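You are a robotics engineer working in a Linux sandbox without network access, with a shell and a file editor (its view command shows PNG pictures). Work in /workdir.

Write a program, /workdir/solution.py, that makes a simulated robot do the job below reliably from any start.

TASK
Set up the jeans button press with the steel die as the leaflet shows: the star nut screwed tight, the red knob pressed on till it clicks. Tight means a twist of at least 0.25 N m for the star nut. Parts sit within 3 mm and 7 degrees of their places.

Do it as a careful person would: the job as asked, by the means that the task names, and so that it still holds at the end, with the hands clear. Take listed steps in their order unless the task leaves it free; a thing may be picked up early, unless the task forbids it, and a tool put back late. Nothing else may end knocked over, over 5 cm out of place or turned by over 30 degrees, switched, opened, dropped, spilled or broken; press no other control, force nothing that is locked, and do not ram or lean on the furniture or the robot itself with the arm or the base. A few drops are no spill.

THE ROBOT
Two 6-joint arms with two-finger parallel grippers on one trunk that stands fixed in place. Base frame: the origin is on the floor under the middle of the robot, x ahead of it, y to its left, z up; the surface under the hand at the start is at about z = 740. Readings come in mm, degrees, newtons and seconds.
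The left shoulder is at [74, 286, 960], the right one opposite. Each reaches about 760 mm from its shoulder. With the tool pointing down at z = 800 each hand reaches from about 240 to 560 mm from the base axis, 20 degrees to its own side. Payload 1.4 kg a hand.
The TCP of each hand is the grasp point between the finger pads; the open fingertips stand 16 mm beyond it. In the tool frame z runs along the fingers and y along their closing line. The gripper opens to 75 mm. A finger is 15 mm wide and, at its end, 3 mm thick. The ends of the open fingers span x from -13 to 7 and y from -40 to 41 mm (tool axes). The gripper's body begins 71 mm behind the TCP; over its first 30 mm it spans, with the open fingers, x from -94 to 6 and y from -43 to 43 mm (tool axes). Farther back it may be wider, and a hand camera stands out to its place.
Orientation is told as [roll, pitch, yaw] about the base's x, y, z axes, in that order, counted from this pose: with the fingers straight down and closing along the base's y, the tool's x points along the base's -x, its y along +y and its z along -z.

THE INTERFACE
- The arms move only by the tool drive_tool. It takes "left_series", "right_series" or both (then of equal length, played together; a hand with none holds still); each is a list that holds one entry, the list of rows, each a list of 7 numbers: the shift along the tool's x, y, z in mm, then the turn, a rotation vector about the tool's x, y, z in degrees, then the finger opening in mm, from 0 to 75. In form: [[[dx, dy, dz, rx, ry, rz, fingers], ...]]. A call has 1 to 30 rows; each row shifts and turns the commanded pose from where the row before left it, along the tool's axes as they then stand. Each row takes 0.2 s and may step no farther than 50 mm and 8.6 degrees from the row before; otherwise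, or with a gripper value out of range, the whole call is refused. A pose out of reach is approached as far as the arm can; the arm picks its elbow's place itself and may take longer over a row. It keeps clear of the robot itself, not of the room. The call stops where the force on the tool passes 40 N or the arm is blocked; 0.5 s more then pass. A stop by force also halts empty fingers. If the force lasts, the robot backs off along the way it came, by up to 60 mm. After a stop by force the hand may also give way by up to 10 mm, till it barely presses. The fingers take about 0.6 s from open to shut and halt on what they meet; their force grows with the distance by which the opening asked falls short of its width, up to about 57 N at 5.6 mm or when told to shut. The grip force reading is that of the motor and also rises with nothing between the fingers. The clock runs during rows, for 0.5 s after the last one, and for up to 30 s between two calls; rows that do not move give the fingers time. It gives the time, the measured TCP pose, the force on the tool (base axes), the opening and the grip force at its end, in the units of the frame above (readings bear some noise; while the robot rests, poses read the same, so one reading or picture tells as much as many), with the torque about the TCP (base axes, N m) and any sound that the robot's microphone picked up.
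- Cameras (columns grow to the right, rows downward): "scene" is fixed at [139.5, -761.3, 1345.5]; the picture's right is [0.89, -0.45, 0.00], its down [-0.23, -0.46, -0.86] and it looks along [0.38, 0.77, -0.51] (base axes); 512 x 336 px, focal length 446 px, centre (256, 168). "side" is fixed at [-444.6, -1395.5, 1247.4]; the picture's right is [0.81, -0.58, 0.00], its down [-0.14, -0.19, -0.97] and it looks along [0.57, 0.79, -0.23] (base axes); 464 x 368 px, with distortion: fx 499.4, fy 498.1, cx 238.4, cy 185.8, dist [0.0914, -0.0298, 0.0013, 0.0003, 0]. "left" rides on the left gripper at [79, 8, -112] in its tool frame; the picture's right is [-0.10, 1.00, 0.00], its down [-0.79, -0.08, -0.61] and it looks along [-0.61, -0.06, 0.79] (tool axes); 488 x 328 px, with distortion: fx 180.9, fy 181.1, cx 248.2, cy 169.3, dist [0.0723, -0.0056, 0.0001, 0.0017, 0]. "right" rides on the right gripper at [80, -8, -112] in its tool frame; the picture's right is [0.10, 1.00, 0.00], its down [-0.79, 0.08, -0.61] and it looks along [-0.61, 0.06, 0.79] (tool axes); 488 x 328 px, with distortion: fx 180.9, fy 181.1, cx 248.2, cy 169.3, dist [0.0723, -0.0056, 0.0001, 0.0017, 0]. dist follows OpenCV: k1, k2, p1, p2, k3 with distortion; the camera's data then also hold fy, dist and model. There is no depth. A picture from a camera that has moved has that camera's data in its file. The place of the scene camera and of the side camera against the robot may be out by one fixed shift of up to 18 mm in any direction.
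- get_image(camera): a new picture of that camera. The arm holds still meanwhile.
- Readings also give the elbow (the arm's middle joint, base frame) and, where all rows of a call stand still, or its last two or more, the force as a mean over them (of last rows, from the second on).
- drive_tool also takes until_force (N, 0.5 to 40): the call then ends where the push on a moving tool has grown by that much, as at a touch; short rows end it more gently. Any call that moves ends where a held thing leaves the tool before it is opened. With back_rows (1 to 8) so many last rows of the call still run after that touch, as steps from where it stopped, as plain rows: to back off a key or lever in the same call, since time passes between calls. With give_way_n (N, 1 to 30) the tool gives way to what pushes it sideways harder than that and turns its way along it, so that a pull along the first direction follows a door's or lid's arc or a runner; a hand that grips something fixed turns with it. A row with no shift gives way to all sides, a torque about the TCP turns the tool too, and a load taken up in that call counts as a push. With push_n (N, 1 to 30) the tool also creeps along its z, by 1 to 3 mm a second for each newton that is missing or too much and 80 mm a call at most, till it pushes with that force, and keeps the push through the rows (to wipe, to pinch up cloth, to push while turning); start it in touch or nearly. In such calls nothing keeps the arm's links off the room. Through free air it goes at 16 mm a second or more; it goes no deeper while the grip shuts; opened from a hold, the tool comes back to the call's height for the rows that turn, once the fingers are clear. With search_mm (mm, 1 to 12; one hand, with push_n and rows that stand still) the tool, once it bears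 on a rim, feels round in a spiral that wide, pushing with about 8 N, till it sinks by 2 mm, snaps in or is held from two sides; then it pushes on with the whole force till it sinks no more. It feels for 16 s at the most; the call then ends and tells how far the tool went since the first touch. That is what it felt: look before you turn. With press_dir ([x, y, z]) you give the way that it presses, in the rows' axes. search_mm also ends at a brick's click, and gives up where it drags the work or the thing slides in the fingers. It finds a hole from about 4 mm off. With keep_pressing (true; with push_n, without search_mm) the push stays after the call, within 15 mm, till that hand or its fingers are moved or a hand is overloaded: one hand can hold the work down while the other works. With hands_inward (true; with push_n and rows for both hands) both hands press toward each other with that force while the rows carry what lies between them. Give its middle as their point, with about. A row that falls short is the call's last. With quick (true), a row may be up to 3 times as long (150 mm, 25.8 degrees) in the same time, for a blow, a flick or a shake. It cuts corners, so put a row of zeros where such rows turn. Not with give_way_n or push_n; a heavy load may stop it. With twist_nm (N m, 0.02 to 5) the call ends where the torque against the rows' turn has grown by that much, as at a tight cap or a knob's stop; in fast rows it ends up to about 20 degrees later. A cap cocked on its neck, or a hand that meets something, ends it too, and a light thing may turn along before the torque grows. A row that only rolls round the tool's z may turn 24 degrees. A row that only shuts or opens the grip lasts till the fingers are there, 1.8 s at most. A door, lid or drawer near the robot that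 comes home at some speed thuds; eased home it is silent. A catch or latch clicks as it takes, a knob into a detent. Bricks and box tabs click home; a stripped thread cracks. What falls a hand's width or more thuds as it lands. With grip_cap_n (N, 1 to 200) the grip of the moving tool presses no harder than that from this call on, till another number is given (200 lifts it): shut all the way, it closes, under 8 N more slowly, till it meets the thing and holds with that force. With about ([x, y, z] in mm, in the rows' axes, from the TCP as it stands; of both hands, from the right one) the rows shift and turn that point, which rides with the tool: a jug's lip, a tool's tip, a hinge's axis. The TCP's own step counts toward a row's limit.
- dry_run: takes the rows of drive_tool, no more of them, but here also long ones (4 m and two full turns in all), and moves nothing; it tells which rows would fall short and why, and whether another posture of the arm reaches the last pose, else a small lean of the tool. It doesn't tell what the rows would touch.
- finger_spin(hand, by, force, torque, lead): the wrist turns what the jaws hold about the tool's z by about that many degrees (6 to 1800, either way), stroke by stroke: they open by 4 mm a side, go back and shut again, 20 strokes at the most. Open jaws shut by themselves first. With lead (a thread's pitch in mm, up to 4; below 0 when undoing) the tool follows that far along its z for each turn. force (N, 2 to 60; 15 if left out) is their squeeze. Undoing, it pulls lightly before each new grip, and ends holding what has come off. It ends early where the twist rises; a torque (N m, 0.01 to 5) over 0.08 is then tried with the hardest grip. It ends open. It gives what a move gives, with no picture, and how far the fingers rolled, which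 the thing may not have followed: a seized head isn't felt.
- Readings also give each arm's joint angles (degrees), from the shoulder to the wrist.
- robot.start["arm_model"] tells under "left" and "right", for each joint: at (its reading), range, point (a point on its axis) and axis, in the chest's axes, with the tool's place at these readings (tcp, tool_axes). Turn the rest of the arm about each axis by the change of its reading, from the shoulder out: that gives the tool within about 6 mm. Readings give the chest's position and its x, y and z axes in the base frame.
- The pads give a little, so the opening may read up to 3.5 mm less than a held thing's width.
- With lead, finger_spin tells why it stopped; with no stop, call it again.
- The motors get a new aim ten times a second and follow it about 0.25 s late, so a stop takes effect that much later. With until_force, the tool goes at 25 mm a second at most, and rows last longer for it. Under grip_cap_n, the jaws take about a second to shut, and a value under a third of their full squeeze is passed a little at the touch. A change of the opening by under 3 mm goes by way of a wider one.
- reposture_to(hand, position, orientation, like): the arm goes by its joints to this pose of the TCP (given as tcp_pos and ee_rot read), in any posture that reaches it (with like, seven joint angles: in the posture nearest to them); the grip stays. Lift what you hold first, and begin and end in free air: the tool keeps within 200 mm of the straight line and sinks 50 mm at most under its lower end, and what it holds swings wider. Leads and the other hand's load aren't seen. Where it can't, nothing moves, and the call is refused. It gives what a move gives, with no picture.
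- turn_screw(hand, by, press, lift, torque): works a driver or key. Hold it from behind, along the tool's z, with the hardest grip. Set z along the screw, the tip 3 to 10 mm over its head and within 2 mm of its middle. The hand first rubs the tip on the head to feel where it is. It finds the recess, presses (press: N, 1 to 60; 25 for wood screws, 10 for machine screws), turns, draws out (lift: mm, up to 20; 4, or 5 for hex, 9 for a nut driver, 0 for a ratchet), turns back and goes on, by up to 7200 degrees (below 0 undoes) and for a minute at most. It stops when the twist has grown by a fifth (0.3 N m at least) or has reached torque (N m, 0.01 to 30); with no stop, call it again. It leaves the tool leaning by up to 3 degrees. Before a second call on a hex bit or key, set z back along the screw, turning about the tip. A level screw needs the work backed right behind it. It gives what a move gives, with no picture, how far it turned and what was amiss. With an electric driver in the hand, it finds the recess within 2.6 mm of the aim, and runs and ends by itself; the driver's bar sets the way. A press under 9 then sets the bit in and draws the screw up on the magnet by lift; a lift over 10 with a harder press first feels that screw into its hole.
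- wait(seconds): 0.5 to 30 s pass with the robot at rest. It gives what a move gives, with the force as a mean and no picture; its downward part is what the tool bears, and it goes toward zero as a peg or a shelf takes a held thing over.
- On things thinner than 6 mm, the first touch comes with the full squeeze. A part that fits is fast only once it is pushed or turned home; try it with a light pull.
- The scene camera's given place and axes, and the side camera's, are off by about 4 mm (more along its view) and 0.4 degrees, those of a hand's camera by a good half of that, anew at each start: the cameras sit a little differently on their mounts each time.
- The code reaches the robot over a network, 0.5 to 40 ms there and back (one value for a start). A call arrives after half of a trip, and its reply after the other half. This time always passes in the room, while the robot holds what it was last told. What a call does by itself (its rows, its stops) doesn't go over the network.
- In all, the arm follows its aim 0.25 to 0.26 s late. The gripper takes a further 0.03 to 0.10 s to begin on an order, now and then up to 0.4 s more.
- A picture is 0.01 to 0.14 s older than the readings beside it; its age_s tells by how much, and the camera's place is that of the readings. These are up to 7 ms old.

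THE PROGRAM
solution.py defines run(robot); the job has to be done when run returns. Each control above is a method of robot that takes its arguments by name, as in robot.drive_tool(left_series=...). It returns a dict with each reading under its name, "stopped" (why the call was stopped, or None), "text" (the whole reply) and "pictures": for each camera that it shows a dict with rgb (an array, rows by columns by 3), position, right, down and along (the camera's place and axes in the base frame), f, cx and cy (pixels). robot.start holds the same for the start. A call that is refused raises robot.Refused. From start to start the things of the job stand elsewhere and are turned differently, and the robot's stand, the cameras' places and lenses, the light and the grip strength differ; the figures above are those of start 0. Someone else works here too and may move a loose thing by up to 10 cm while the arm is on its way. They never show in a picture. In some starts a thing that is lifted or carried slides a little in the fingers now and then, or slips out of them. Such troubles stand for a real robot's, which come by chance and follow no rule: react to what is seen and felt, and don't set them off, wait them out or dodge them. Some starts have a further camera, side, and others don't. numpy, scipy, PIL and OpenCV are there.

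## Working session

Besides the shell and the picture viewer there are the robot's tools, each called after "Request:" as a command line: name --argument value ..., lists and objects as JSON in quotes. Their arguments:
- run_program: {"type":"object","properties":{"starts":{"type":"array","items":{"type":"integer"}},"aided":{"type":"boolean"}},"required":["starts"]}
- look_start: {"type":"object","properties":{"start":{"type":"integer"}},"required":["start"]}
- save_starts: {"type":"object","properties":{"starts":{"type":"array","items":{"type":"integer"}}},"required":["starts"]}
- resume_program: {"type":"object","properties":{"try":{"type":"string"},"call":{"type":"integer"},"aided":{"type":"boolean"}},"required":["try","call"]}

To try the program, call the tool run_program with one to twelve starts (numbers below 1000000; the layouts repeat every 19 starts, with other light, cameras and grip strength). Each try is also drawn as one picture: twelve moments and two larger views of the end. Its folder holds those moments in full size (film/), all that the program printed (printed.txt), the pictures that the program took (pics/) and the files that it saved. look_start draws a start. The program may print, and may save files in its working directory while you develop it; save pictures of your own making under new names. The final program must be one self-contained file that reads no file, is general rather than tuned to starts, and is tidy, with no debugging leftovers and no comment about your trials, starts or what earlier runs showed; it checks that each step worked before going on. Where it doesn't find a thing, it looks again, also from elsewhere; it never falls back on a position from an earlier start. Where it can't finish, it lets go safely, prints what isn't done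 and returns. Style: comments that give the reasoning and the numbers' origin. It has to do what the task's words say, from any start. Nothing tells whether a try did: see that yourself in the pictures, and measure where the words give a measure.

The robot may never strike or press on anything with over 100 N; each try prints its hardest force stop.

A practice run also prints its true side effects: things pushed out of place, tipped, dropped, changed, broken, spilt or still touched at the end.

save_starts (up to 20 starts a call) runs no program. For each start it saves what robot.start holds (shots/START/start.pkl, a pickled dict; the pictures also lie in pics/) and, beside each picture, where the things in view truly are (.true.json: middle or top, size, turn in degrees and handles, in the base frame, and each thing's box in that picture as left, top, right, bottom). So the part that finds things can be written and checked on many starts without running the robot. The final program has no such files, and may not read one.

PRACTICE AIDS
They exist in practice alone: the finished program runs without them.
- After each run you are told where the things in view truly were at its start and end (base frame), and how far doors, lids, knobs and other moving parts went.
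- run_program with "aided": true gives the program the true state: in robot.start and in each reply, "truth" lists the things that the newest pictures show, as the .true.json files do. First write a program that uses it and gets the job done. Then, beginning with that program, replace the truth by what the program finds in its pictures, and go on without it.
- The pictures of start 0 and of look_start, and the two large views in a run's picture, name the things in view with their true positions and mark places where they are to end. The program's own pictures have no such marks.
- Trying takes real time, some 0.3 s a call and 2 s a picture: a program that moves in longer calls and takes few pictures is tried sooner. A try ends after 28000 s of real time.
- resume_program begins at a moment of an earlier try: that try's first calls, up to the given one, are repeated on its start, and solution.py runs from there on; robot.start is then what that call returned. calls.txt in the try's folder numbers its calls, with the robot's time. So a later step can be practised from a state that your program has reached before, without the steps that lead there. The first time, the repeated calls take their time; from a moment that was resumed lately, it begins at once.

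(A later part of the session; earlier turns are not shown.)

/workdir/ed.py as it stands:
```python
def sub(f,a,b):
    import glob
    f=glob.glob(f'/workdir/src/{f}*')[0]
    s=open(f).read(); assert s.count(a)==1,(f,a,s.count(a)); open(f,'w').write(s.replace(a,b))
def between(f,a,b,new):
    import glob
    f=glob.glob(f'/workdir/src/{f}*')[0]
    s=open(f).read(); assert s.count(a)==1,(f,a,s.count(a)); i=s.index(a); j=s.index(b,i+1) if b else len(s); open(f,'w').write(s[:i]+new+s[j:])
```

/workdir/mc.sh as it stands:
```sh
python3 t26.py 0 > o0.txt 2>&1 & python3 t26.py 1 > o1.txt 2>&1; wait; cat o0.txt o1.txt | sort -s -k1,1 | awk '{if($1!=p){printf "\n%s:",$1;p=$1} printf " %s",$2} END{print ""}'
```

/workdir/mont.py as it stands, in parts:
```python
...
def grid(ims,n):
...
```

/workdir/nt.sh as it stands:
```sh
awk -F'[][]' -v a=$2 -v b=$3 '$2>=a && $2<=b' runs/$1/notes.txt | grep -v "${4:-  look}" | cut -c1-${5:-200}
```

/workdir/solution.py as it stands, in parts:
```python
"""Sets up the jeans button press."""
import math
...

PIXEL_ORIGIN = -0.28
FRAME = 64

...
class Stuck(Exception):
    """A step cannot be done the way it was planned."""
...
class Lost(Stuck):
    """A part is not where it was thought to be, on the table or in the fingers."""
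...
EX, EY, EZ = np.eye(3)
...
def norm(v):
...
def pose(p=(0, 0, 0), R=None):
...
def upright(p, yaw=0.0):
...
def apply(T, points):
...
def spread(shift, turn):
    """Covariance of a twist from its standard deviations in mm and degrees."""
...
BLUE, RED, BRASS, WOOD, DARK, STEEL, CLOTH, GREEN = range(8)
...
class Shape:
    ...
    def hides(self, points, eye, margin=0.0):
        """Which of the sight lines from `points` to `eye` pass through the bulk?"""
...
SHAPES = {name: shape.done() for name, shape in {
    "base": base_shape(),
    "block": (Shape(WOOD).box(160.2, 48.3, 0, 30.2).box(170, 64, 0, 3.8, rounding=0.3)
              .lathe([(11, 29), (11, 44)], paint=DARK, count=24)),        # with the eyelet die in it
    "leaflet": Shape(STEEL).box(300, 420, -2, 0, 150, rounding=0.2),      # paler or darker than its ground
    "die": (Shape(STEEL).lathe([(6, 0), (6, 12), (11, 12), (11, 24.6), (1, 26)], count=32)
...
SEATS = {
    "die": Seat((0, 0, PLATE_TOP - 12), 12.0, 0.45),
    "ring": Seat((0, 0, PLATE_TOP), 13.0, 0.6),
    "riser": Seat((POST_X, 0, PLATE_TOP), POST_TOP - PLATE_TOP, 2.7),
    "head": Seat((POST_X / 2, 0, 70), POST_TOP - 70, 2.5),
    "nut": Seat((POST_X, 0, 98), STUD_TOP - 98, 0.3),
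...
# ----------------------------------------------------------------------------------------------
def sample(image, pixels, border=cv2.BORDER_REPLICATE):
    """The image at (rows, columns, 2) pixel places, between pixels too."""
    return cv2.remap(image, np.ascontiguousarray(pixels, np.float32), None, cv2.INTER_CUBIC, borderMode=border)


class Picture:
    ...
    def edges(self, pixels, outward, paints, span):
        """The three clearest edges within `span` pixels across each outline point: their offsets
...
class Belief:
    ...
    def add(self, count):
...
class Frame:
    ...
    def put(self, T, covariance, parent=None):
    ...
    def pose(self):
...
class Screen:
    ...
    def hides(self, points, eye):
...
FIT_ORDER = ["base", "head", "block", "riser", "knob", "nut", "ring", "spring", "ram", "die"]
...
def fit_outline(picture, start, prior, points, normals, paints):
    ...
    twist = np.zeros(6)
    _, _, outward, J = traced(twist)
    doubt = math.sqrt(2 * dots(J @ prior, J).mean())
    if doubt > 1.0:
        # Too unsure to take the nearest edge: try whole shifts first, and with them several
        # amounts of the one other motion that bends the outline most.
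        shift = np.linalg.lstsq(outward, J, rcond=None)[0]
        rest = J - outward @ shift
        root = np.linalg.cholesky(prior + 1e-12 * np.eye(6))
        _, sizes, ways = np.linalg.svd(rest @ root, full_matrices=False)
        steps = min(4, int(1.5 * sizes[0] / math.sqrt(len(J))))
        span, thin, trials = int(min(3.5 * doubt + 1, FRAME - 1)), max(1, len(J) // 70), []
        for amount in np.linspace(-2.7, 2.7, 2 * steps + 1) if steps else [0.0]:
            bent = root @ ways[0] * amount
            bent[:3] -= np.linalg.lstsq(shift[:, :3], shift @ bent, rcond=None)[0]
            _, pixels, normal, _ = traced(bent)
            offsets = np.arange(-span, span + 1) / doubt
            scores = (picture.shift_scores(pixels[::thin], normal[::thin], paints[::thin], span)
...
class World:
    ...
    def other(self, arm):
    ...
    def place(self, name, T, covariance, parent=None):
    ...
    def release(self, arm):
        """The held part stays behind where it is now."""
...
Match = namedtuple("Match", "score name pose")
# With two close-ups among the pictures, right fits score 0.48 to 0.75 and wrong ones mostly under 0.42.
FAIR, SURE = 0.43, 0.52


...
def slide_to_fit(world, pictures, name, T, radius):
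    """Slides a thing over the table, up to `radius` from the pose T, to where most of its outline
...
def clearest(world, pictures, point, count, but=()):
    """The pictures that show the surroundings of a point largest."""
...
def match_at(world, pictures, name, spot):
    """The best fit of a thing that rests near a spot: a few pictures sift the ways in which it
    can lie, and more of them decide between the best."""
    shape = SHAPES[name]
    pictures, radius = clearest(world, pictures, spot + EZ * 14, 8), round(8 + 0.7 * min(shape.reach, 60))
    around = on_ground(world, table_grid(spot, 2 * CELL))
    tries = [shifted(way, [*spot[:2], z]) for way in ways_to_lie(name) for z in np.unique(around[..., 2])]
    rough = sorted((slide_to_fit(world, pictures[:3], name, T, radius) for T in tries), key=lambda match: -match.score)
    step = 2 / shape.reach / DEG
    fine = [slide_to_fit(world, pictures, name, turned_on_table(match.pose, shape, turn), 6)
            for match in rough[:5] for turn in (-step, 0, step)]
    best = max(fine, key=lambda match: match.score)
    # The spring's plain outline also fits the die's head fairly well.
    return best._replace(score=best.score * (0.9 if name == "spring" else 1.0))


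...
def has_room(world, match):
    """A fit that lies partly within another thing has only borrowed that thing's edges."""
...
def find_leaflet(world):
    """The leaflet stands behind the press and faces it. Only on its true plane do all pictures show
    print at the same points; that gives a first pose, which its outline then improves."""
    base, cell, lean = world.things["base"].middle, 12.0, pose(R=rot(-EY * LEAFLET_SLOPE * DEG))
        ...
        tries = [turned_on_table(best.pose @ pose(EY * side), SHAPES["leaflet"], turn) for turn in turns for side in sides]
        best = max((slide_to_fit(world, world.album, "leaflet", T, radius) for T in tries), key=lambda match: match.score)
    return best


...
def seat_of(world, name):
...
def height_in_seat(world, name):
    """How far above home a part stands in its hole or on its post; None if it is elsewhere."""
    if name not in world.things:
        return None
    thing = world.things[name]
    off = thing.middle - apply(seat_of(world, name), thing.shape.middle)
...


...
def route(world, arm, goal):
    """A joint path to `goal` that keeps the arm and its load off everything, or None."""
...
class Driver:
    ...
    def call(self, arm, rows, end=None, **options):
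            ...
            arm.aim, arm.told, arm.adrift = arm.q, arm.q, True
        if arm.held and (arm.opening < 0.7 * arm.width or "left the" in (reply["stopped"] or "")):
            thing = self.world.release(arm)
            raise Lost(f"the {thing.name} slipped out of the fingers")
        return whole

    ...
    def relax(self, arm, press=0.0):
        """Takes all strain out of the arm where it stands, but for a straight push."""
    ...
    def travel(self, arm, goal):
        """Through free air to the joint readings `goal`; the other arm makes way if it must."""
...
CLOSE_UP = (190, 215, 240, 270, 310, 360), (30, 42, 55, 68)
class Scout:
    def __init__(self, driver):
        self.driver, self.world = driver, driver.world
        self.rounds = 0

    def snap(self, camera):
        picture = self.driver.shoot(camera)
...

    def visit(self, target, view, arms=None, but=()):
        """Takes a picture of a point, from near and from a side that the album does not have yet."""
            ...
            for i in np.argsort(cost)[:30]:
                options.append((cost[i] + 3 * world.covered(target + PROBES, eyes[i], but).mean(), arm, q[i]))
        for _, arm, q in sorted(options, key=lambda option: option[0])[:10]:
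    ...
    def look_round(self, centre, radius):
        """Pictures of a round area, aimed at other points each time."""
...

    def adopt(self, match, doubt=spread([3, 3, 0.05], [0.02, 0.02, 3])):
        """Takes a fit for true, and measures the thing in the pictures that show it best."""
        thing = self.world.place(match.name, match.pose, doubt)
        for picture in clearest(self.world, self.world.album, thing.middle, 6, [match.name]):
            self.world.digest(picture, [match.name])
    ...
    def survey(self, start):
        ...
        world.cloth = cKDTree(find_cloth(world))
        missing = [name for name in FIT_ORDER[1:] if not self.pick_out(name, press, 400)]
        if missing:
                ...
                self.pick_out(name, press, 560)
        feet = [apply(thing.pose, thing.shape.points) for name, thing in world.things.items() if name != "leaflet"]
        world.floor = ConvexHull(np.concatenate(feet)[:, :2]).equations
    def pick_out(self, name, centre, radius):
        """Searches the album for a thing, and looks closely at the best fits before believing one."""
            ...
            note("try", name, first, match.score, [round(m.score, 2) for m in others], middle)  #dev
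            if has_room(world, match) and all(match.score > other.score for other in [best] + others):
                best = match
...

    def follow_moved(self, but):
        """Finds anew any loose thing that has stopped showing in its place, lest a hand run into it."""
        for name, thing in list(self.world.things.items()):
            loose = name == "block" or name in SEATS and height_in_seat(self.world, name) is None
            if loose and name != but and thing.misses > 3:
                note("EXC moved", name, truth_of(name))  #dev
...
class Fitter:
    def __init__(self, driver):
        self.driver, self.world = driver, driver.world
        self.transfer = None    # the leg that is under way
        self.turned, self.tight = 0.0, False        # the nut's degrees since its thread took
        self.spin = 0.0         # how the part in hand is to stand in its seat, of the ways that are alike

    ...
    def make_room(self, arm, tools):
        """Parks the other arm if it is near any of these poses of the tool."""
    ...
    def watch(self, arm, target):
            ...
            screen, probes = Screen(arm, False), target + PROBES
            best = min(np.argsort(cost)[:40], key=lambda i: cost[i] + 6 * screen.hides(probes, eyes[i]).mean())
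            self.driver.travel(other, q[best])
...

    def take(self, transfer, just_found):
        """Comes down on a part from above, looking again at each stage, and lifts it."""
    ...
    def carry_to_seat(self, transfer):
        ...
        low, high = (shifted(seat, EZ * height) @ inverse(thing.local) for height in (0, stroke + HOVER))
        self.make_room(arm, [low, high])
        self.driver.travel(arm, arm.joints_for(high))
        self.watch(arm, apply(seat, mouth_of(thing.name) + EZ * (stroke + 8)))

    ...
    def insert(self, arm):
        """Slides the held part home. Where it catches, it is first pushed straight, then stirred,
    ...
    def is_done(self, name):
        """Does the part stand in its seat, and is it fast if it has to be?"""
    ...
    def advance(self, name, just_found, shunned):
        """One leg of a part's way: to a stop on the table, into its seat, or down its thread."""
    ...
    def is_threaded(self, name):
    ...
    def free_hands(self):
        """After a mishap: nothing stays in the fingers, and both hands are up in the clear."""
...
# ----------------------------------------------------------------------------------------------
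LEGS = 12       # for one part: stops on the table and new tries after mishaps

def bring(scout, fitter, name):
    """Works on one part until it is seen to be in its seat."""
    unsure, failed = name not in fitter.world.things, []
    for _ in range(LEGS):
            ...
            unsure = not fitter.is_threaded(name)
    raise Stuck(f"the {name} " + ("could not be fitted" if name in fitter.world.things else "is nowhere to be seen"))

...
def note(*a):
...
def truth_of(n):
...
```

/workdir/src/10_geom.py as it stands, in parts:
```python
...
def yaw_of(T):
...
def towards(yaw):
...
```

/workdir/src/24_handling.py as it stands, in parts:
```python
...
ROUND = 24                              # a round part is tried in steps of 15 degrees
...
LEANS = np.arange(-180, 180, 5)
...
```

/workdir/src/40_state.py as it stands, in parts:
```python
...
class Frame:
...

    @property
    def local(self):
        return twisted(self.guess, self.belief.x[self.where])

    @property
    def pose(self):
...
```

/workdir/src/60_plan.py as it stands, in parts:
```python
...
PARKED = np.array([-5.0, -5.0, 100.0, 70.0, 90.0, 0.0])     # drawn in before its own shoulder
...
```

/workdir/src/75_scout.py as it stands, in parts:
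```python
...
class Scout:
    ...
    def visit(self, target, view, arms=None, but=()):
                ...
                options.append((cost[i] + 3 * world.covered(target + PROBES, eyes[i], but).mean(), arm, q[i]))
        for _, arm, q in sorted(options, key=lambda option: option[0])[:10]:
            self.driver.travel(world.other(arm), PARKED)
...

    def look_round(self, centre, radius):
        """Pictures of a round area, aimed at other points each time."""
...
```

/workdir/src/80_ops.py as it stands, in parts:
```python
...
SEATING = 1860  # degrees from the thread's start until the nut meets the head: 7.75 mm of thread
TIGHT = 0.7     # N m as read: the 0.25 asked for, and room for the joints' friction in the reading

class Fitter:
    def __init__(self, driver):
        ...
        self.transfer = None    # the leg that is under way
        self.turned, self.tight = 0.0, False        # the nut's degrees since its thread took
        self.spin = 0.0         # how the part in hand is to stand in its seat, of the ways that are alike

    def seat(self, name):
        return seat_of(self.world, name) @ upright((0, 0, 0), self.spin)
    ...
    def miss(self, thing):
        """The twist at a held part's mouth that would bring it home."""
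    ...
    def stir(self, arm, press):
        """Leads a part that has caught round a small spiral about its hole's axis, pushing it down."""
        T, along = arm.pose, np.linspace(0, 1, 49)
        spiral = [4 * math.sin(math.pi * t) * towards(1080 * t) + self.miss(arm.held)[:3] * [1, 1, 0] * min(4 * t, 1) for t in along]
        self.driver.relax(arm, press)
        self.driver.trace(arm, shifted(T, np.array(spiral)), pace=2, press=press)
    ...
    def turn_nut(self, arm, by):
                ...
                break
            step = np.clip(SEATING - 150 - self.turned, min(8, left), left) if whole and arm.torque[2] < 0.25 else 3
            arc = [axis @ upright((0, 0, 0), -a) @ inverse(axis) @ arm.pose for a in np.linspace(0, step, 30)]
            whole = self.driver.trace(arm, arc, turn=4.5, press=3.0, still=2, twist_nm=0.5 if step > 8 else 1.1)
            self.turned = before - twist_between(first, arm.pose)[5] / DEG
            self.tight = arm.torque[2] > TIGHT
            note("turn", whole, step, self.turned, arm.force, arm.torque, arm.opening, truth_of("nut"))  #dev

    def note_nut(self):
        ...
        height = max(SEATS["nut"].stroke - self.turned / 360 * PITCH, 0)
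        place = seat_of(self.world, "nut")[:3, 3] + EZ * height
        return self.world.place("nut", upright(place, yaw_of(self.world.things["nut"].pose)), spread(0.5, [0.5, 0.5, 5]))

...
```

```bash
cd /workdir && cat > e.py <<'EOF'
from ed import *
sub('80','''            self.tight = arm.torque[2] > TIGHT
''','''            self.high_readings += int(arm.torque[2] > TIGHT)
''')
sub('80','''            step = np.clip(SEATING - 150 - self.turned, min(8, left), left) if whole and arm.torque[2] < 0.25 else 3
''','''            if whole and arm.torque[2] < 0.25 and not self.high_readings:
                step = np.clip(SEATING - 150 - self.turned, min(8, left), left)
            else:
                step = 1.5 if arm.torque[2] > TIGHT else 3
''')
sub('80','''        self.turned, self.tight = 0.0, False        # the nut's degrees since its thread took
''','''        self.turned = 0.0       # the nut's degrees since its thread took
        self.high_readings = 0  # of the torque on the nut, above TIGHT
''')
sub('80','''    def seat(self, name):''','''    @property
    def tight(self):
        return self.high_readings > 1       # a single reading can be 0.4 N m out

    def seat(self, name):''')
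sub('80','TIGHT = 0.7     #','TIGHT = 0.65    #')
EOF
python3 e.py && python3 build.py && cat src/10_geom.py src/20_shape.py src/40_state.py
```

```text
2406 lines
# ----------------------------------------------------------------------------------------------
# Geometry. Poses are 4x4 matrices in mm. A twist is (shift in mm, rotation vector in radians).
# ----------------------------------------------------------------------------------------------
DEG = math.pi / 180
EX, EY, EZ = np.eye(3)
FINGERS_DOWN = np.diag([-1.0, 1.0, -1.0])


def norm(v):
    return float(np.linalg.norm(v))


def unit(v):
    v = np.asarray(v, float)
    return v / np.maximum(np.linalg.norm(v, axis=-1, keepdims=True), 1e-12)


def dots(a, b):
    return (a * b).sum(-1)


def cross(a, b):
    """np.cross for 3-vectors, without its overhead."""
    return a[..., [1, 2, 0]] * b[..., [2, 0, 1]] - a[..., [2, 0, 1]] * b[..., [1, 2, 0]]


def wrap(degrees, period=360.0):
    return (degrees + period / 2) % period - period / 2


def rot(vector):
    return cv2.Rodrigues(np.array(vector, float))[0]


def rotvec(R):
    return Rotation.from_matrix(R).as_rotvec()


def skew(v):
    return np.array([[0, -v[2], v[1]], [v[2], 0, -v[0]], [-v[1], v[0], 0]])


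def pose(p=(0, 0, 0), R=None):
    T = np.eye(4)
    T[:3, 3] = p
    if R is not None:
        T[:3, :3] = R
    return T


def poses(p, R):
    """Many poses at once, from (..., 3) places and (..., 3, 3) axes."""
    T = np.zeros(np.broadcast_shapes(np.shape(p)[:-1], np.shape(R)[:-2]) + (4, 4))
    T[..., :3, :3], T[..., :3, 3], T[..., 3, 3] = R, p, 1
    return T


def upright(p, yaw=0.0):
    return pose(p, rot(EZ * yaw * DEG))


def inverse(T):
    return pose(-T[:3, :3].T @ T[:3, 3], T[:3, :3].T)


def apply(T, points):
    return np.asarray(points, float) @ T[:3, :3].T + T[:3, 3]


def shifted(T, by):
    return poses(T[..., :3, 3] + by, T[..., :3, :3])


def twisted(T, twist):
    """T shifted and turned about its own origin; the twist is given in the outer axes."""
    return pose(T[:3, 3] + twist[:3], rot(twist[3:]) @ T[:3, :3])


def twist_between(A, B):
    return np.r_[B[:3, 3] - A[:3, 3], rotvec(B[:3, :3] @ A[:3, :3].T)]


def carried(lever):
    """Turns a twist about one point into the same motion about a point `lever` away."""
    M = np.eye(6)
    M[:3, 3:] = -skew(lever)
    return M


def both(R):
    """Turns a twist's axes by R."""
    M = np.zeros((6, 6))
    M[:3, :3] = M[3:, 3:] = R
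    return M


def spread(shift, turn):
    """Covariance of a twist from its standard deviations in mm and degrees."""
    return np.diag(np.r_[np.broadcast_to(shift, 3), np.broadcast_to(turn, 3) * DEG] ** 2.0)


def yaw_of(T):
    return math.atan2(T[1, 0], T[0, 0]) / DEG


def tilt_of(T):
    return math.acos(min(1.0, max(-1.0, T[2, 2]))) / DEG


def heading(v):
    return math.atan2(v[1], v[0]) / DEG


def towards(yaw):
    return np.array([math.cos(yaw * DEG), math.sin(yaw * DEG), 0.0])


def facing(T):
    """The yaw and lean of a tool, as tool_axes takes them."""
    ahead = unit(cross(T[:3, 1], EZ))
    return heading(ahead), math.atan2(T[:3, 2] @ ahead, -T[2, 2]) / DEG


def tool_axes(yaw, lean):
    """Tool axes with a level closing line. The hand faces `yaw`, with its camera at its back;
    a positive `lean` swings the fingers forward and lowers the camera."""
    return rot(EZ * yaw * DEG) @ rot(-EY * lean * DEG) @ FINGERS_DOWN


# ----------------------------------------------------------------------------------------------
# Shapes: what outline a thing shows to a camera, and what room it takes up.
# ----------------------------------------------------------------------------------------------
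BLUE, RED, BRASS, WOOD, DARK, STEEL, CLOTH, GREEN = range(8)
# Least and greatest log(R/G), log(B/G) and log brightness of each paint, with the table at 0.
PAINT_TONES = {BLUE: ((-1.2, 0.17, -9), (-0.2, 0.9, 9)), RED: ((0.6, -0.4, -9), (3, 0.25, 9)),
               BRASS: ((0.04, -3, -9), (0.4, -0.35, -0.35)), WOOD: ((0.15, -0.55, -1.2), (0.42, -0.2, 9)),
               DARK: ((-0.25, -0.25, -9), (0.25, 0.25, -0.85)), STEEL: ((-0.25, -0.2, -9), (0.15, 0.2, 9)),
               CLOTH: ((0.2, -3, -1.2), (0.55, -0.62, 9)), GREEN: ((-1, -0.45, -1.5), (-0.2, -0.03, 9))}
# For each paint, two sums of (R, G, B) that rise outward across its outline. The first is about zero
# on the paint in any light and more on the pale table. The second is the paint's own colour with
# its sign turned, for dark backgrounds. Steel mirrors its surroundings: any change counts.
PAINT_WEIGHTS = np.array([[[1.25, 0, -0.25], [0.4, 0, -0.7]], [[-0.1, 0.55, 0.55], [-0.5, 0.25, 0.25]],
                          [[-0.1, 0, 1.1], [-0.6, 0, 0.6]], [[-0.4, 0, 1.4], [-0.4, 0, 0.4]],
                          [[0.3, 0.4, 0.3], [0, 0, 1]], [[0.35, 0.4, 0.25], [-0.35, -0.4, -0.25]]], np.float32)


def rectangle(length, width, x=0.0, y=0.0):
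    return np.array([[-1, -1], [1, -1], [1, 1], [-1, 1]]) * [length / 2, width / 2] + [x, y]


def circle(radius, x=0.0, y=0.0, count=32):
    a = np.arange(count) * 2 * math.pi / count
    return np.c_[x + radius * np.cos(a), y + radius * np.sin(a)]


class Shape:
    """A list of pairs of neighbouring surface points with their normals: the outline runs
    between the two wherever one faces the camera and the other faces away. Rims of holes show
    whenever their face does. Upright boxes and cylinders stand for the bulk."""

    def __init__(self, paint):
        self.paint = paint
        self.pairs = np.zeros((0, 14))      # point a, point b, normal a, normal b, rounding, paint
        self.rims = np.zeros((0, 8))        # point, tangent, paint, z of its face's normal
        self.boxes = []                     # low corner, high corner
        self.cylinders = []                 # x, least and greatest radius, foot, top

    def _add(self, a, b, na, nb, rounding, paint):
        columns = np.hstack(np.broadcast_arrays(a, b, na, nb))
        tail = [rounding, self.paint if paint is None else paint]
        self.pairs = np.r_[self.pairs, np.c_[columns, np.tile(tail, (len(columns), 1))]]

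    @staticmethod
    def _along(a, b):
        count = max(1, round(norm(b - a) / (2.0 if norm(b - a) < 60 else 3.0)))
        return a + (b - a) * ((np.arange(count) + 0.5) / count)[:, None]

    def box(self, length, width, foot, top, x=0.0, y=0.0, rounding=1.0, paint=None):
        core = rectangle(length - 2 * rounding, width - 2 * rounding, x, y)
        sides = [-EY, EX, EY, -EX]
        for i in range(4):
            a, b = core[i], core[(i + 1) % 4]
            for z, face in ((foot + rounding, -EZ), (top - rounding, EZ)):
                edge = self._along(np.r_[a, z], np.r_[b, z])
                self._add(edge, edge, sides[i], face, rounding, paint)
            edge = self._along(np.r_[a, foot + rounding], np.r_[a, top - rounding])
            self._add(edge, edge, sides[i - 1], sides[i], rounding, paint)
        self.boxes.append((np.array([x - length / 2, y - width / 2, foot]),
                           np.array([x + length / 2, y + width / 2, top])))
        return self

    def lathe(self, profile, x=0.0, paint=None, lobes=None, count=36):
        """A turned body from (radius, height) points, foot first. `lobes` scales the radius
        with the angle."""
        profile = np.array(profile, float)
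        a = np.arange(count) * 2 * math.pi / count
        ring = np.c_[np.cos(a), np.sin(a), 0 * a] * (lobes(a)[:, None] if lobes else 1.0)
        tangent = unit(np.roll(ring, -1, 0) - np.roll(ring, 1, 0))
        rings = [ring * r + [x, 0, z] for r, z in profile]
        bands = [unit(cross(tangent, high - low)) for low, high in zip(rings, rings[1:])]
        for points, below, above in zip(rings, [-EZ] + bands, bands + [EZ]):
            convex = dots(cross(below + 0 * ring, above + 0 * ring), tangent).mean() < 0
            if convex:
                self._add(points, points, below, above, 0.0, paint)
        for i, normal in enumerate(bands):
            (r0, z0), (r1, z1) = profile[i], profile[i + 1]
            if z1 > z0:
                steps = max(1, round(math.hypot(r1 - r0, z1 - z0) / 2.0))
                for share in (np.arange(steps) + 0.5) / steps:
                    points = rings[i] + share * (rings[i + 1] - rings[i])
                    self._add(points, np.roll(points, -1, 0), normal, np.roll(normal, -1, 0), 0.0, paint)
                self.cylinders.append((x, min(r0, r1) * np.linalg.norm(ring, axis=1).min(), max(r0, r1), z0, z1))
        return self

    def rim(self, polygon, z, paint=DARK, faces=1):
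        """An edge within a level face that looks up (1) or down (-1), as round the mouth of a hole.
        The polygon runs anticlockwise."""
        for a, b in zip(polygon, np.roll(polygon, -1, 0)):
            points = self._along(np.r_[a, z], np.r_[b, z])
            rest = np.tile(np.r_[faces * unit(b - a), 0, paint, faces], (len(points), 1))
            self.rims = np.r_[self.rims, np.c_[points, rest]]
        return self

    def done(self):
        points = self.pairs[:, :3] + self.pairs[:, 12:13] * (self.pairs[:, 6:9] + self.pairs[:, 9:12])
        self.low, self.high = points.min(0), points.max(0)
        self.middle = (self.low + self.high) / 2
        self.reach = np.linalg.norm(points - self.middle, axis=1).max()
        self.height = self.high[2]
        self.points = points
        return self

    def outline(self, eye):
        """Points, outward normals and paints of the outline seen from `eye` (own axes)."""
        p = self.pairs
        fa, fb = dots(p[:, 6:9], eye - p[:, 0:3]), dots(p[:, 9:12], eye - p[:, 3:6])
        turns = fa * fb < 0
        p, share = p[turns], (fa[turns] / (fa[turns] - fb[turns]))[:, None]
        normals = unit(p[:, 6:9] + share * (p[:, 9:12] - p[:, 6:9]))
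        points = p[:, 0:3] + share * (p[:, 3:6] - p[:, 0:3]) + normals * p[:, 12:13]
        # A rim seen at under 15 degrees is too flat an ellipse to tell its two sides apart.
        r = self.rims[unit(eye - self.rims[:, :3])[:, 2] * self.rims[:, 7] > 0.26]
        points = np.r_[points, r[:, :3]]
        normals = np.r_[normals, unit(cross(r[:, 3:6], eye - r[:, :3]))]
        paints = np.r_[p[:, 13], r[:, 6]].astype(int)
        lifted = points + np.r_[normals[:len(p)] * 0.8, r[:, 7:] * EZ * 0.3]
        seen = ~self.hides(lifted, eye)
        return points[seen], normals[seen], paints[seen]

    def hides(self, points, eye, margin=0.0):
        """Which of the sight lines from `points` to `eye` pass through the bulk?"""
        hidden = np.zeros(len(points), bool)
        d = eye - points
        d[np.abs(d) < 1e-9] = 1e-9
        for low, high in self.boxes:
            t0, t1 = (low - margin - points) / d, (high + margin - points) / d
            hidden |= np.maximum(np.minimum(t0, t1).max(1), 0) < np.minimum(np.maximum(t0, t1).min(1), 1)
        level = dots(d[:, :2], d[:, :2])
        for x, radius, _, foot, top in self.cylinders:
            off = points[:, :2] - [x, 0]
            nearest = -dots(off, d[:, :2]) / level
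            half = np.sqrt(np.maximum(nearest ** 2 - (dots(off, off) - (radius + margin) ** 2) / level, 0))
            t0, t1 = (foot - margin - points[:, 2]) / d[:, 2], (top + margin - points[:, 2]) / d[:, 2]
            hidden |= (np.maximum(np.maximum(nearest - half, np.minimum(t0, t1)), 0)
                       < np.minimum(np.minimum(nearest + half, np.maximum(t0, t1)), 1))
        return hidden

    def distance(self, points):
        """From points (own axes) to the bulk; negative inside."""
        beyond = [np.maximum(low - points, points - high) for low, high in self.boxes]
        for x, _, radius, foot, top in self.cylinders:
            z = points[:, 2]
            beyond.append(np.c_[np.hypot(points[:, 0] - x, points[:, 1]) - radius, np.maximum(foot - z, z - top)])
        return np.min([np.linalg.norm(b.clip(0), axis=1) + np.minimum(b.max(1), 0) for b in beyond], 0)


# ----------------------------------------------------------------------------------------------
# What is known, and how well. One Kalman filter holds the arms' errors, the cameras' mounts and
# the places of all things, so that each picture improves all of them together. Its frame is the
# base frame made level with the table.
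# ----------------------------------------------------------------------------------------------
class Belief:
    def __init__(self):
        self.x = np.zeros(0)
        self.P = np.zeros((0, 0))

    def add(self, count):
        self.x, self.P = np.pad(self.x, (0, count)), np.pad(self.P, (0, count))
        return slice(len(self.x) - count, len(self.x))

    def reset(self, where, covariance, mean=0.0):
        self.x[where] = mean
        self.P[where] = self.P[:, where] = 0
        self.P[where, where] = covariance

    def fade(self, where, keep, covariance):
        """Let a passing error be partly forgotten, toward its usual spread."""
        self.x[where] *= keep
        self.P[where] *= keep
        self.P[:, where] *= keep
        self.P[where, where] += (1 - keep ** 2) * covariance


class Frame:
    """An uncertain pose, fixed in the room or riding on a parent (an arm or another frame)."""

    def __init__(self, belief, T, covariance, parent=None):
        self.belief, self.where = belief, belief.add(6)
        self.put(T, covariance, parent)

    def put(self, T, covariance, parent=None):
        self.guess, self.parent = T, parent
        self.belief.reset(self.where, covariance)

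    def copy(self, other):
        """Stay where another frame is now, and share its errors."""
        T, J = other.locate()
        shared = J @ self.belief.P
        self.put(T, 0.0)
        self.belief.P[self.where], self.belief.P[:, self.where] = shared, shared.T
        self.belief.P[self.where, self.where] = shared @ J.T

    def loosen(self, covariance):
        self.belief.P[self.where, self.where] += covariance

    @property
    def local(self):
        return twisted(self.guess, self.belief.x[self.where])

    @property
    def pose(self):
        return self.local if self.parent is None else self.parent.pose @ self.local

    def locate(self):
        """The pose in the room, and its twist for a unit change of each unknown."""
        outer, J = (np.eye(4), np.zeros((6, len(self.belief.x)))) if self.parent is None else self.parent.locate()
        T = outer @ self.local
        J = carried(T[:3, 3] - outer[:3, 3]) @ J
        J[:, self.where] = both(outer[:3, :3])
        return T, J


class Thing(Frame):
    def __init__(self, belief, name, T, covariance):
        super().__init__(belief, T, covariance)
        self.name, self.shape = name, SHAPES[name]
        self.misses = 0     # pictures that should have shown it since the last one that did

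    @property
    def middle(self):
        return apply(self.pose, self.shape.middle)
```

```bash
cd /workdir && cat > e.py <<'EOF'
from ed import *
sub('00','"""Sets up the jeans button press."""','''"""Sets up the jeans button press in the leaflet's order: steel die, guide ring, riser, head, star
nut (screwed tight), spring, ram and red knob (pressed on till it clicks).

The arms are soft and their readings are degrees off, while the parts have about a millimetre of
play. So everything is measured with the cameras: the outlines of simple models are fitted to the
pictures, and one filter learns from them both where the things are and how the arms err. One hand
carries a part while the other hand's camera watches from the side. Each part must be seen in its
seat before the next is fetched; one that has been moved or has slipped is searched for again.

Lengths are in mm and angles in degrees unless a comment says otherwise.
"""''')
between('00','\nPIXEL_ORIGIN',None,'\n\n')
sub('25','def sample(image','''PIXEL_ORIGIN = -0.28    # from the told centre to array indices, by a bundle adjustment of the cameras
GAMMA = 1.7             # makes values about linear in light, so that blur does not shift an edge
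FRAME = 64              # blank pixels round a picture: the farthest that an outline is shifted in a search


def sample(image''')
sub('50','''        root = np.linalg.cholesky(prior + 1e-12 * np.eye(6))
''','''        variances, axes = np.linalg.eigh(prior)
        root = axes * np.sqrt(variances.clip(0))
''')
sub('55','''# With two close-ups among the pictures, right fits score 0.48 to 0.75 and wrong ones mostly under 0.42.
FAIR, SURE = 0.43, 0.52
''','''# A score is the share of an outline that lies on clear edges. In close-ups a right fit has about a
# half or more; chance edges give a wrong one up to about 0.4.
FAIR, SURE = 0.43, 0.52


def best_of(matches):
    return max(matches, key=lambda match: match.score)
''')
sub('55','best = max(fine, key=lambda match: match.score)','best = best_of(fine)')
sub('55','best = max((slide_to_fit(world, world.album, "leaflet", T, radius) for T in tries), key=lambda match: match.score)','best = best_of(slide_to_fit(world, world.album, "leaflet", T, radius) for T in tries)')
sub('75','def visit(self, target, view, arms=None, but=()):','def visit(self, target, view, arms=None):')
sub('75','eyes[i], but).mean()','eyes[i]).mean()')
sub('75','''        self.rounds = 0
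''','''        self.rounds = 0
        self.let_downs = []     # (name, place) wherever a thing has had to be searched for again
''')
between('75','        missing = [name for name in FIT_ORDER[1:]','        feet = [','''        for name in FIT_ORDER[1:]:
            self.adopt(self.pick_out(name, press, 400))
        missing = [name for name in FIT_ORDER if name not in world.things]
        if missing:
            self.look_round(press, 480)
            for name in missing:
                self.adopt(self.pick_out(name, press, 560))
''')
between('75','    def adopt(self','        for picture in clearest','''    def adopt(self, match):
        """Takes a fit for true, and measures the thing in the pictures that show it best."""
        if match.pose is None:
            return
        thing = self.world.place(match.name, match.pose, spread([3, 3, 0.05], [0.02, 0.02, 3]))
        if height_in_seat(self.world, match.name) is not None:      # no flat ground fixes its height and tilt
            thing.put(match.pose, spread(1.5, 3))
''')
sub('60','''    if name not in world.things:
        return None
    thing = world.things[name]''','''    if name not in world.things or name not in SEATS:
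        return None
    thing = world.things[name]''')
between('75','            if has_room(world, match) and all(','    def follow_moved','''            # A fit that has proved false twice over is most likely a pattern of chance edges.
            failures = sum(which == name and norm(place - middle) < 15 for which, place in self.let_downs)
            match = match._replace(score=match.score - 0.05 * (failures > 1))
            if has_room(world, match) and all(match.score > other.score for other in [best] + others):
                best = match
        return best

    def pick_out_in_seat(self, name):
        """The fit of a part that may have fallen into its seat, wholly or partly."""
        world, seat = self.world, seat_of(self.world, name)
        top = apply(seat, EZ * SHAPES[name].height)
        for _ in range(2):
            self.visit(top, CLOSE_UP)
        pictures = clearest(world, world.album, top, 5)
        best = best_of(slide_to_fit(world, pictures, name, seat @ upright(EZ * height, turn), 2)
                       for height in np.arange(0, SEATS[name].stroke + 1, 1.5)
                       for turn in (range(0, 60, 10) if name == "nut" else [0]))
        note("in seat?", name, best.score, best.pose[:3, 3] - seat[:3, 3])  #dev
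        return best_of([best, Match(FAIR - 0.06 * (SHAPES[name].paint == DARK), name, None)])     # black on dark blue

    def find(self, name, maybe_seated=False):
        """Looks for a thing afresh: first round where it was last seen and then, unless it shows
        plainly there, all over the table. Tells whether it was found."""
        world = self.world
        lost, press = world.things.pop(name, None), world.things["base"].middle
        world.album.clear()
        areas, matches = [(press, 400), (press, 560)], [Match(0.0, name, None)]
        if lost:        # 100 mm for a move by someone else, and some more for a bounce
            areas.insert(0, (lost.middle, 180))
            self.let_downs.append((name, lost.middle))
        for index, (centre, radius) in enumerate(areas):
            self.look_round(centre, radius)
            self.snap("scene")
            new = [self.pick_out(name, centre, radius)]
            if maybe_seated and index == 0 and new[0].score < SURE:
                new.append(self.pick_out_in_seat(name))
            matches += [match for match in new if match.pose is not None]
            if best_of(matches).score > FAIR + 0.03:
                break
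        self.adopt(best_of(matches))
        return name in world.things

''')
sub('75','''            loose = name == "block" or name in SEATS and height_in_seat(self.world, name) is None
            if loose and name != but and thing.misses > 3:''','''            if thing.misses > 3 and name != but and height_in_seat(self.world, name) is None:''')
between('70','        if arm.held and (arm.opening','        return whole','''        for each in self.world.arms.values():
            if each.held and (each.opening < 0.7 * each.width or "left the tool" in (reply["stopped"] or "")):
                raise Lost(f"the {self.world.release(each).name} slipped out of the fingers")
''')
between('80','            best = min(np.argsort(cost)[:40]','    def take(','''            ranked = sorted(np.argsort(cost)[:40], key=lambda i: cost[i] + 6 * screen.hides(probes, eyes[i]).mean())
            best = next((i for i in ranked[:10] if route(world, other, q[i])), ranked[0])
            self.driver.travel(other, q[best])
            note("watch", norm(target - eyes[best]), sights[best], cost[best])  #dev

''')
sub('80','''        self.transfer = None    # the leg that is under way
''','''        self.transfer = None    # the leg that is under way
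        self.offered = set()    # the parts that have been carried over their seats
''')
sub('80','''        self.make_room(arm, [low, high])
''','''        self.make_room(arm, [low, high])
        self.offered.add(thing.name)
''')
between('90','    unsure, failed = name','    raise Stuck(f"the {name} "','''    unsure, upset, failed = name not in fitter.world.things, False, []
    for _ in range(LEGS):
        try:
            if upset:
                fitter.free_hands()
            fitter.transfer, upset = None, False
            scout.follow_moved(but=name)
            if unsure and not scout.find(name, maybe_seated=name in fitter.offered):
                break
            if fitter.is_done(name):
                return
            fitter.advance(name, unsure, shunned=failed[1:])      # one mishap is put down to chance
            unsure = False
        except Jammed:
            raise
        except Stuck as trouble:
            print(f"Trying again: {trouble}.")
            note("EXC", repr(trouble), truth_of(name))  #dev
            if fitter.transfer:
                failed.append(fitter.transfer)
            unsure, upset = not fitter.is_threaded(name), True
''')
sub('90','LEGS = 12 ','LEGS = 14 ')
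EOF
python3 e.py && python3 build.py final && awk 'length>120{print FILENAME":"FNR": "length}' solution.py | wc -l && python3 build.py
```

```text
2357 lines
7
2440 lines
```

```bash
cd /workdir && cat > e.py <<'EOF'
from ed import *
sub('70','''        for each in self.world.arms.values():
            if each.held and (each.opening < 0.7 * each.width or "left the tool" in (reply["stopped"] or "")):''','''        reported = "left the tool" in (reply["stopped"] or "")
        for each in self.world.arms.values():
            if each.held and (each.opening < 0.7 * each.width or each is arm and reported):''')
between('75','        for _, arm, q in sorted(options','    def look_round','''        with suppress(Stuck):       # other views can make up for one that is not to be had
            for _, arm, q in sorted(options, key=lambda option: option[0])[:10]:
                self.driver.travel(world.other(arm), PARKED)
                if route(world, arm, q):
                    arm.jaws = 75.0     # the camera looks through between the fingers
                    self.driver.travel(arm, q)
                    return self.snap(arm.name)
        note("DROPPED view", target)  #dev
        return None

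''')
EOF
python3 e.py && grep -n '.\{121,\}' src/[0-9]*.py | grep -v '#dev'
```

```text
src/55_find.py:158:    return [match for i, match in enumerate(matches) if all(norm((match.pose - better.pose)[:3, 3]) > 25 for better in matches[:i])]
src/55_find.py:173:        cells = np.rint((ahead[:, None] + apply(upright(-grid[0, 0], yaw), sheet)) / cell).astype(int).clip(0, len(grid) - 1)
src/55_find.py:180:        tries = [turned_on_table(best.pose @ pose(EY * side), SHAPES["leaflet"], turn) for turn in turns for side in sides]
src/60_plan.py:127:    stops = [T for T in stops if np.abs((T - world.things[name].pose @ how.symmetries) / [0.3, 0.3, 0.3, 25]).max((1, 2)).min() > 1]
src/60_plan.py:154:        plans.append((totals.min() + 8 * away, arm, yaw_of(seat) + start * 360 / ROUND, LEANS[lean], (steps + 1) * 360 / ROUND))
src/80_ops.py:164:        spiral = [4 * math.sin(math.pi * t) * towards(1080 * t) + self.miss(arm.held)[:3] * [1, 1, 0] * min(4 * t, 1) for t in along]
src/80_ops.py:297:        return self.world.place("nut", upright(place, yaw_of(self.world.things["nut"].pose)), spread(0.5, [0.5, 0.5, 5]))
```

```bash
cd /workdir && cat > e.py <<'EOF'
from ed import *
sub('55','''enumerate(matches) if all(norm''','''enumerate(matches)
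            if all(norm''')
sub('55','''        cells = np.rint((ahead[:, None] + apply(upright(-grid[0, 0], yaw), sheet)) / cell).astype(int).clip(0, len(grid) - 1)
''','''        points = ahead[:, None] + apply(upright(-grid[0, 0], yaw), sheet)
        cells = np.rint(points / cell).astype(int).clip(0, len(grid) - 1)
''')
sub('55','''SHAPES["leaflet"], turn) for turn in turns for''','''SHAPES["leaflet"], turn)
                 for turn in turns for''')
sub('60','''    stops = [T for T in stops if np.abs((T - world.things[name].pose @ how.symmetries) / [0.3, 0.3, 0.3, 25]).max((1, 2)).min() > 1]
''','''    present = world.things[name].pose @ how.symmetries
    stops = [T for T in stops if np.abs((T - present) / [0.3, 0.3, 0.3, 25]).max((1, 2)).min() > 1]
''')
sub('60','''        plans.append((totals.min() + 8 * away, arm, yaw_of(seat) + start * 360 / ROUND, LEANS[lean], (steps + 1) * 360 / ROUND))
''','''        plans.append((totals.min() + 8 * away, arm, yaw_of(seat) + start * 360 / ROUND, LEANS[lean],
                      (steps + 1) * 360 / ROUND))
''')
between('80','        T, along = arm.pose, np.linspace','        self.driver.relax(arm, press)','''        T, to_axis = arm.pose, self.miss(arm.held)[:3] * [1, 1, 0]
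        # Three rounds, up to 4 mm out; the joints' friction takes up about half of that.
        spiral = [4 * math.sin(math.pi * t) * towards(1080 * t) + to_axis * min(4 * t, 1)
                  for t in np.linspace(0, 1, 49)]
''')
sub('80','''        place = seat_of(self.world, "nut")[:3, 3] + EZ * height
        return self.world.place("nut", upright(place, yaw_of(self.world.things["nut"].pose)), spread(0.5, [0.5, 0.5, 5]))''','''        T = upright(seat_of(self.world, "nut")[:3, 3] + EZ * height, yaw_of(self.world.things["nut"].pose))
        return self.world.place("nut", T, spread(0.5, [0.5, 0.5, 5]))''')
EOF
python3 e.py && python3 build.py
```

```text
2450 lines
```

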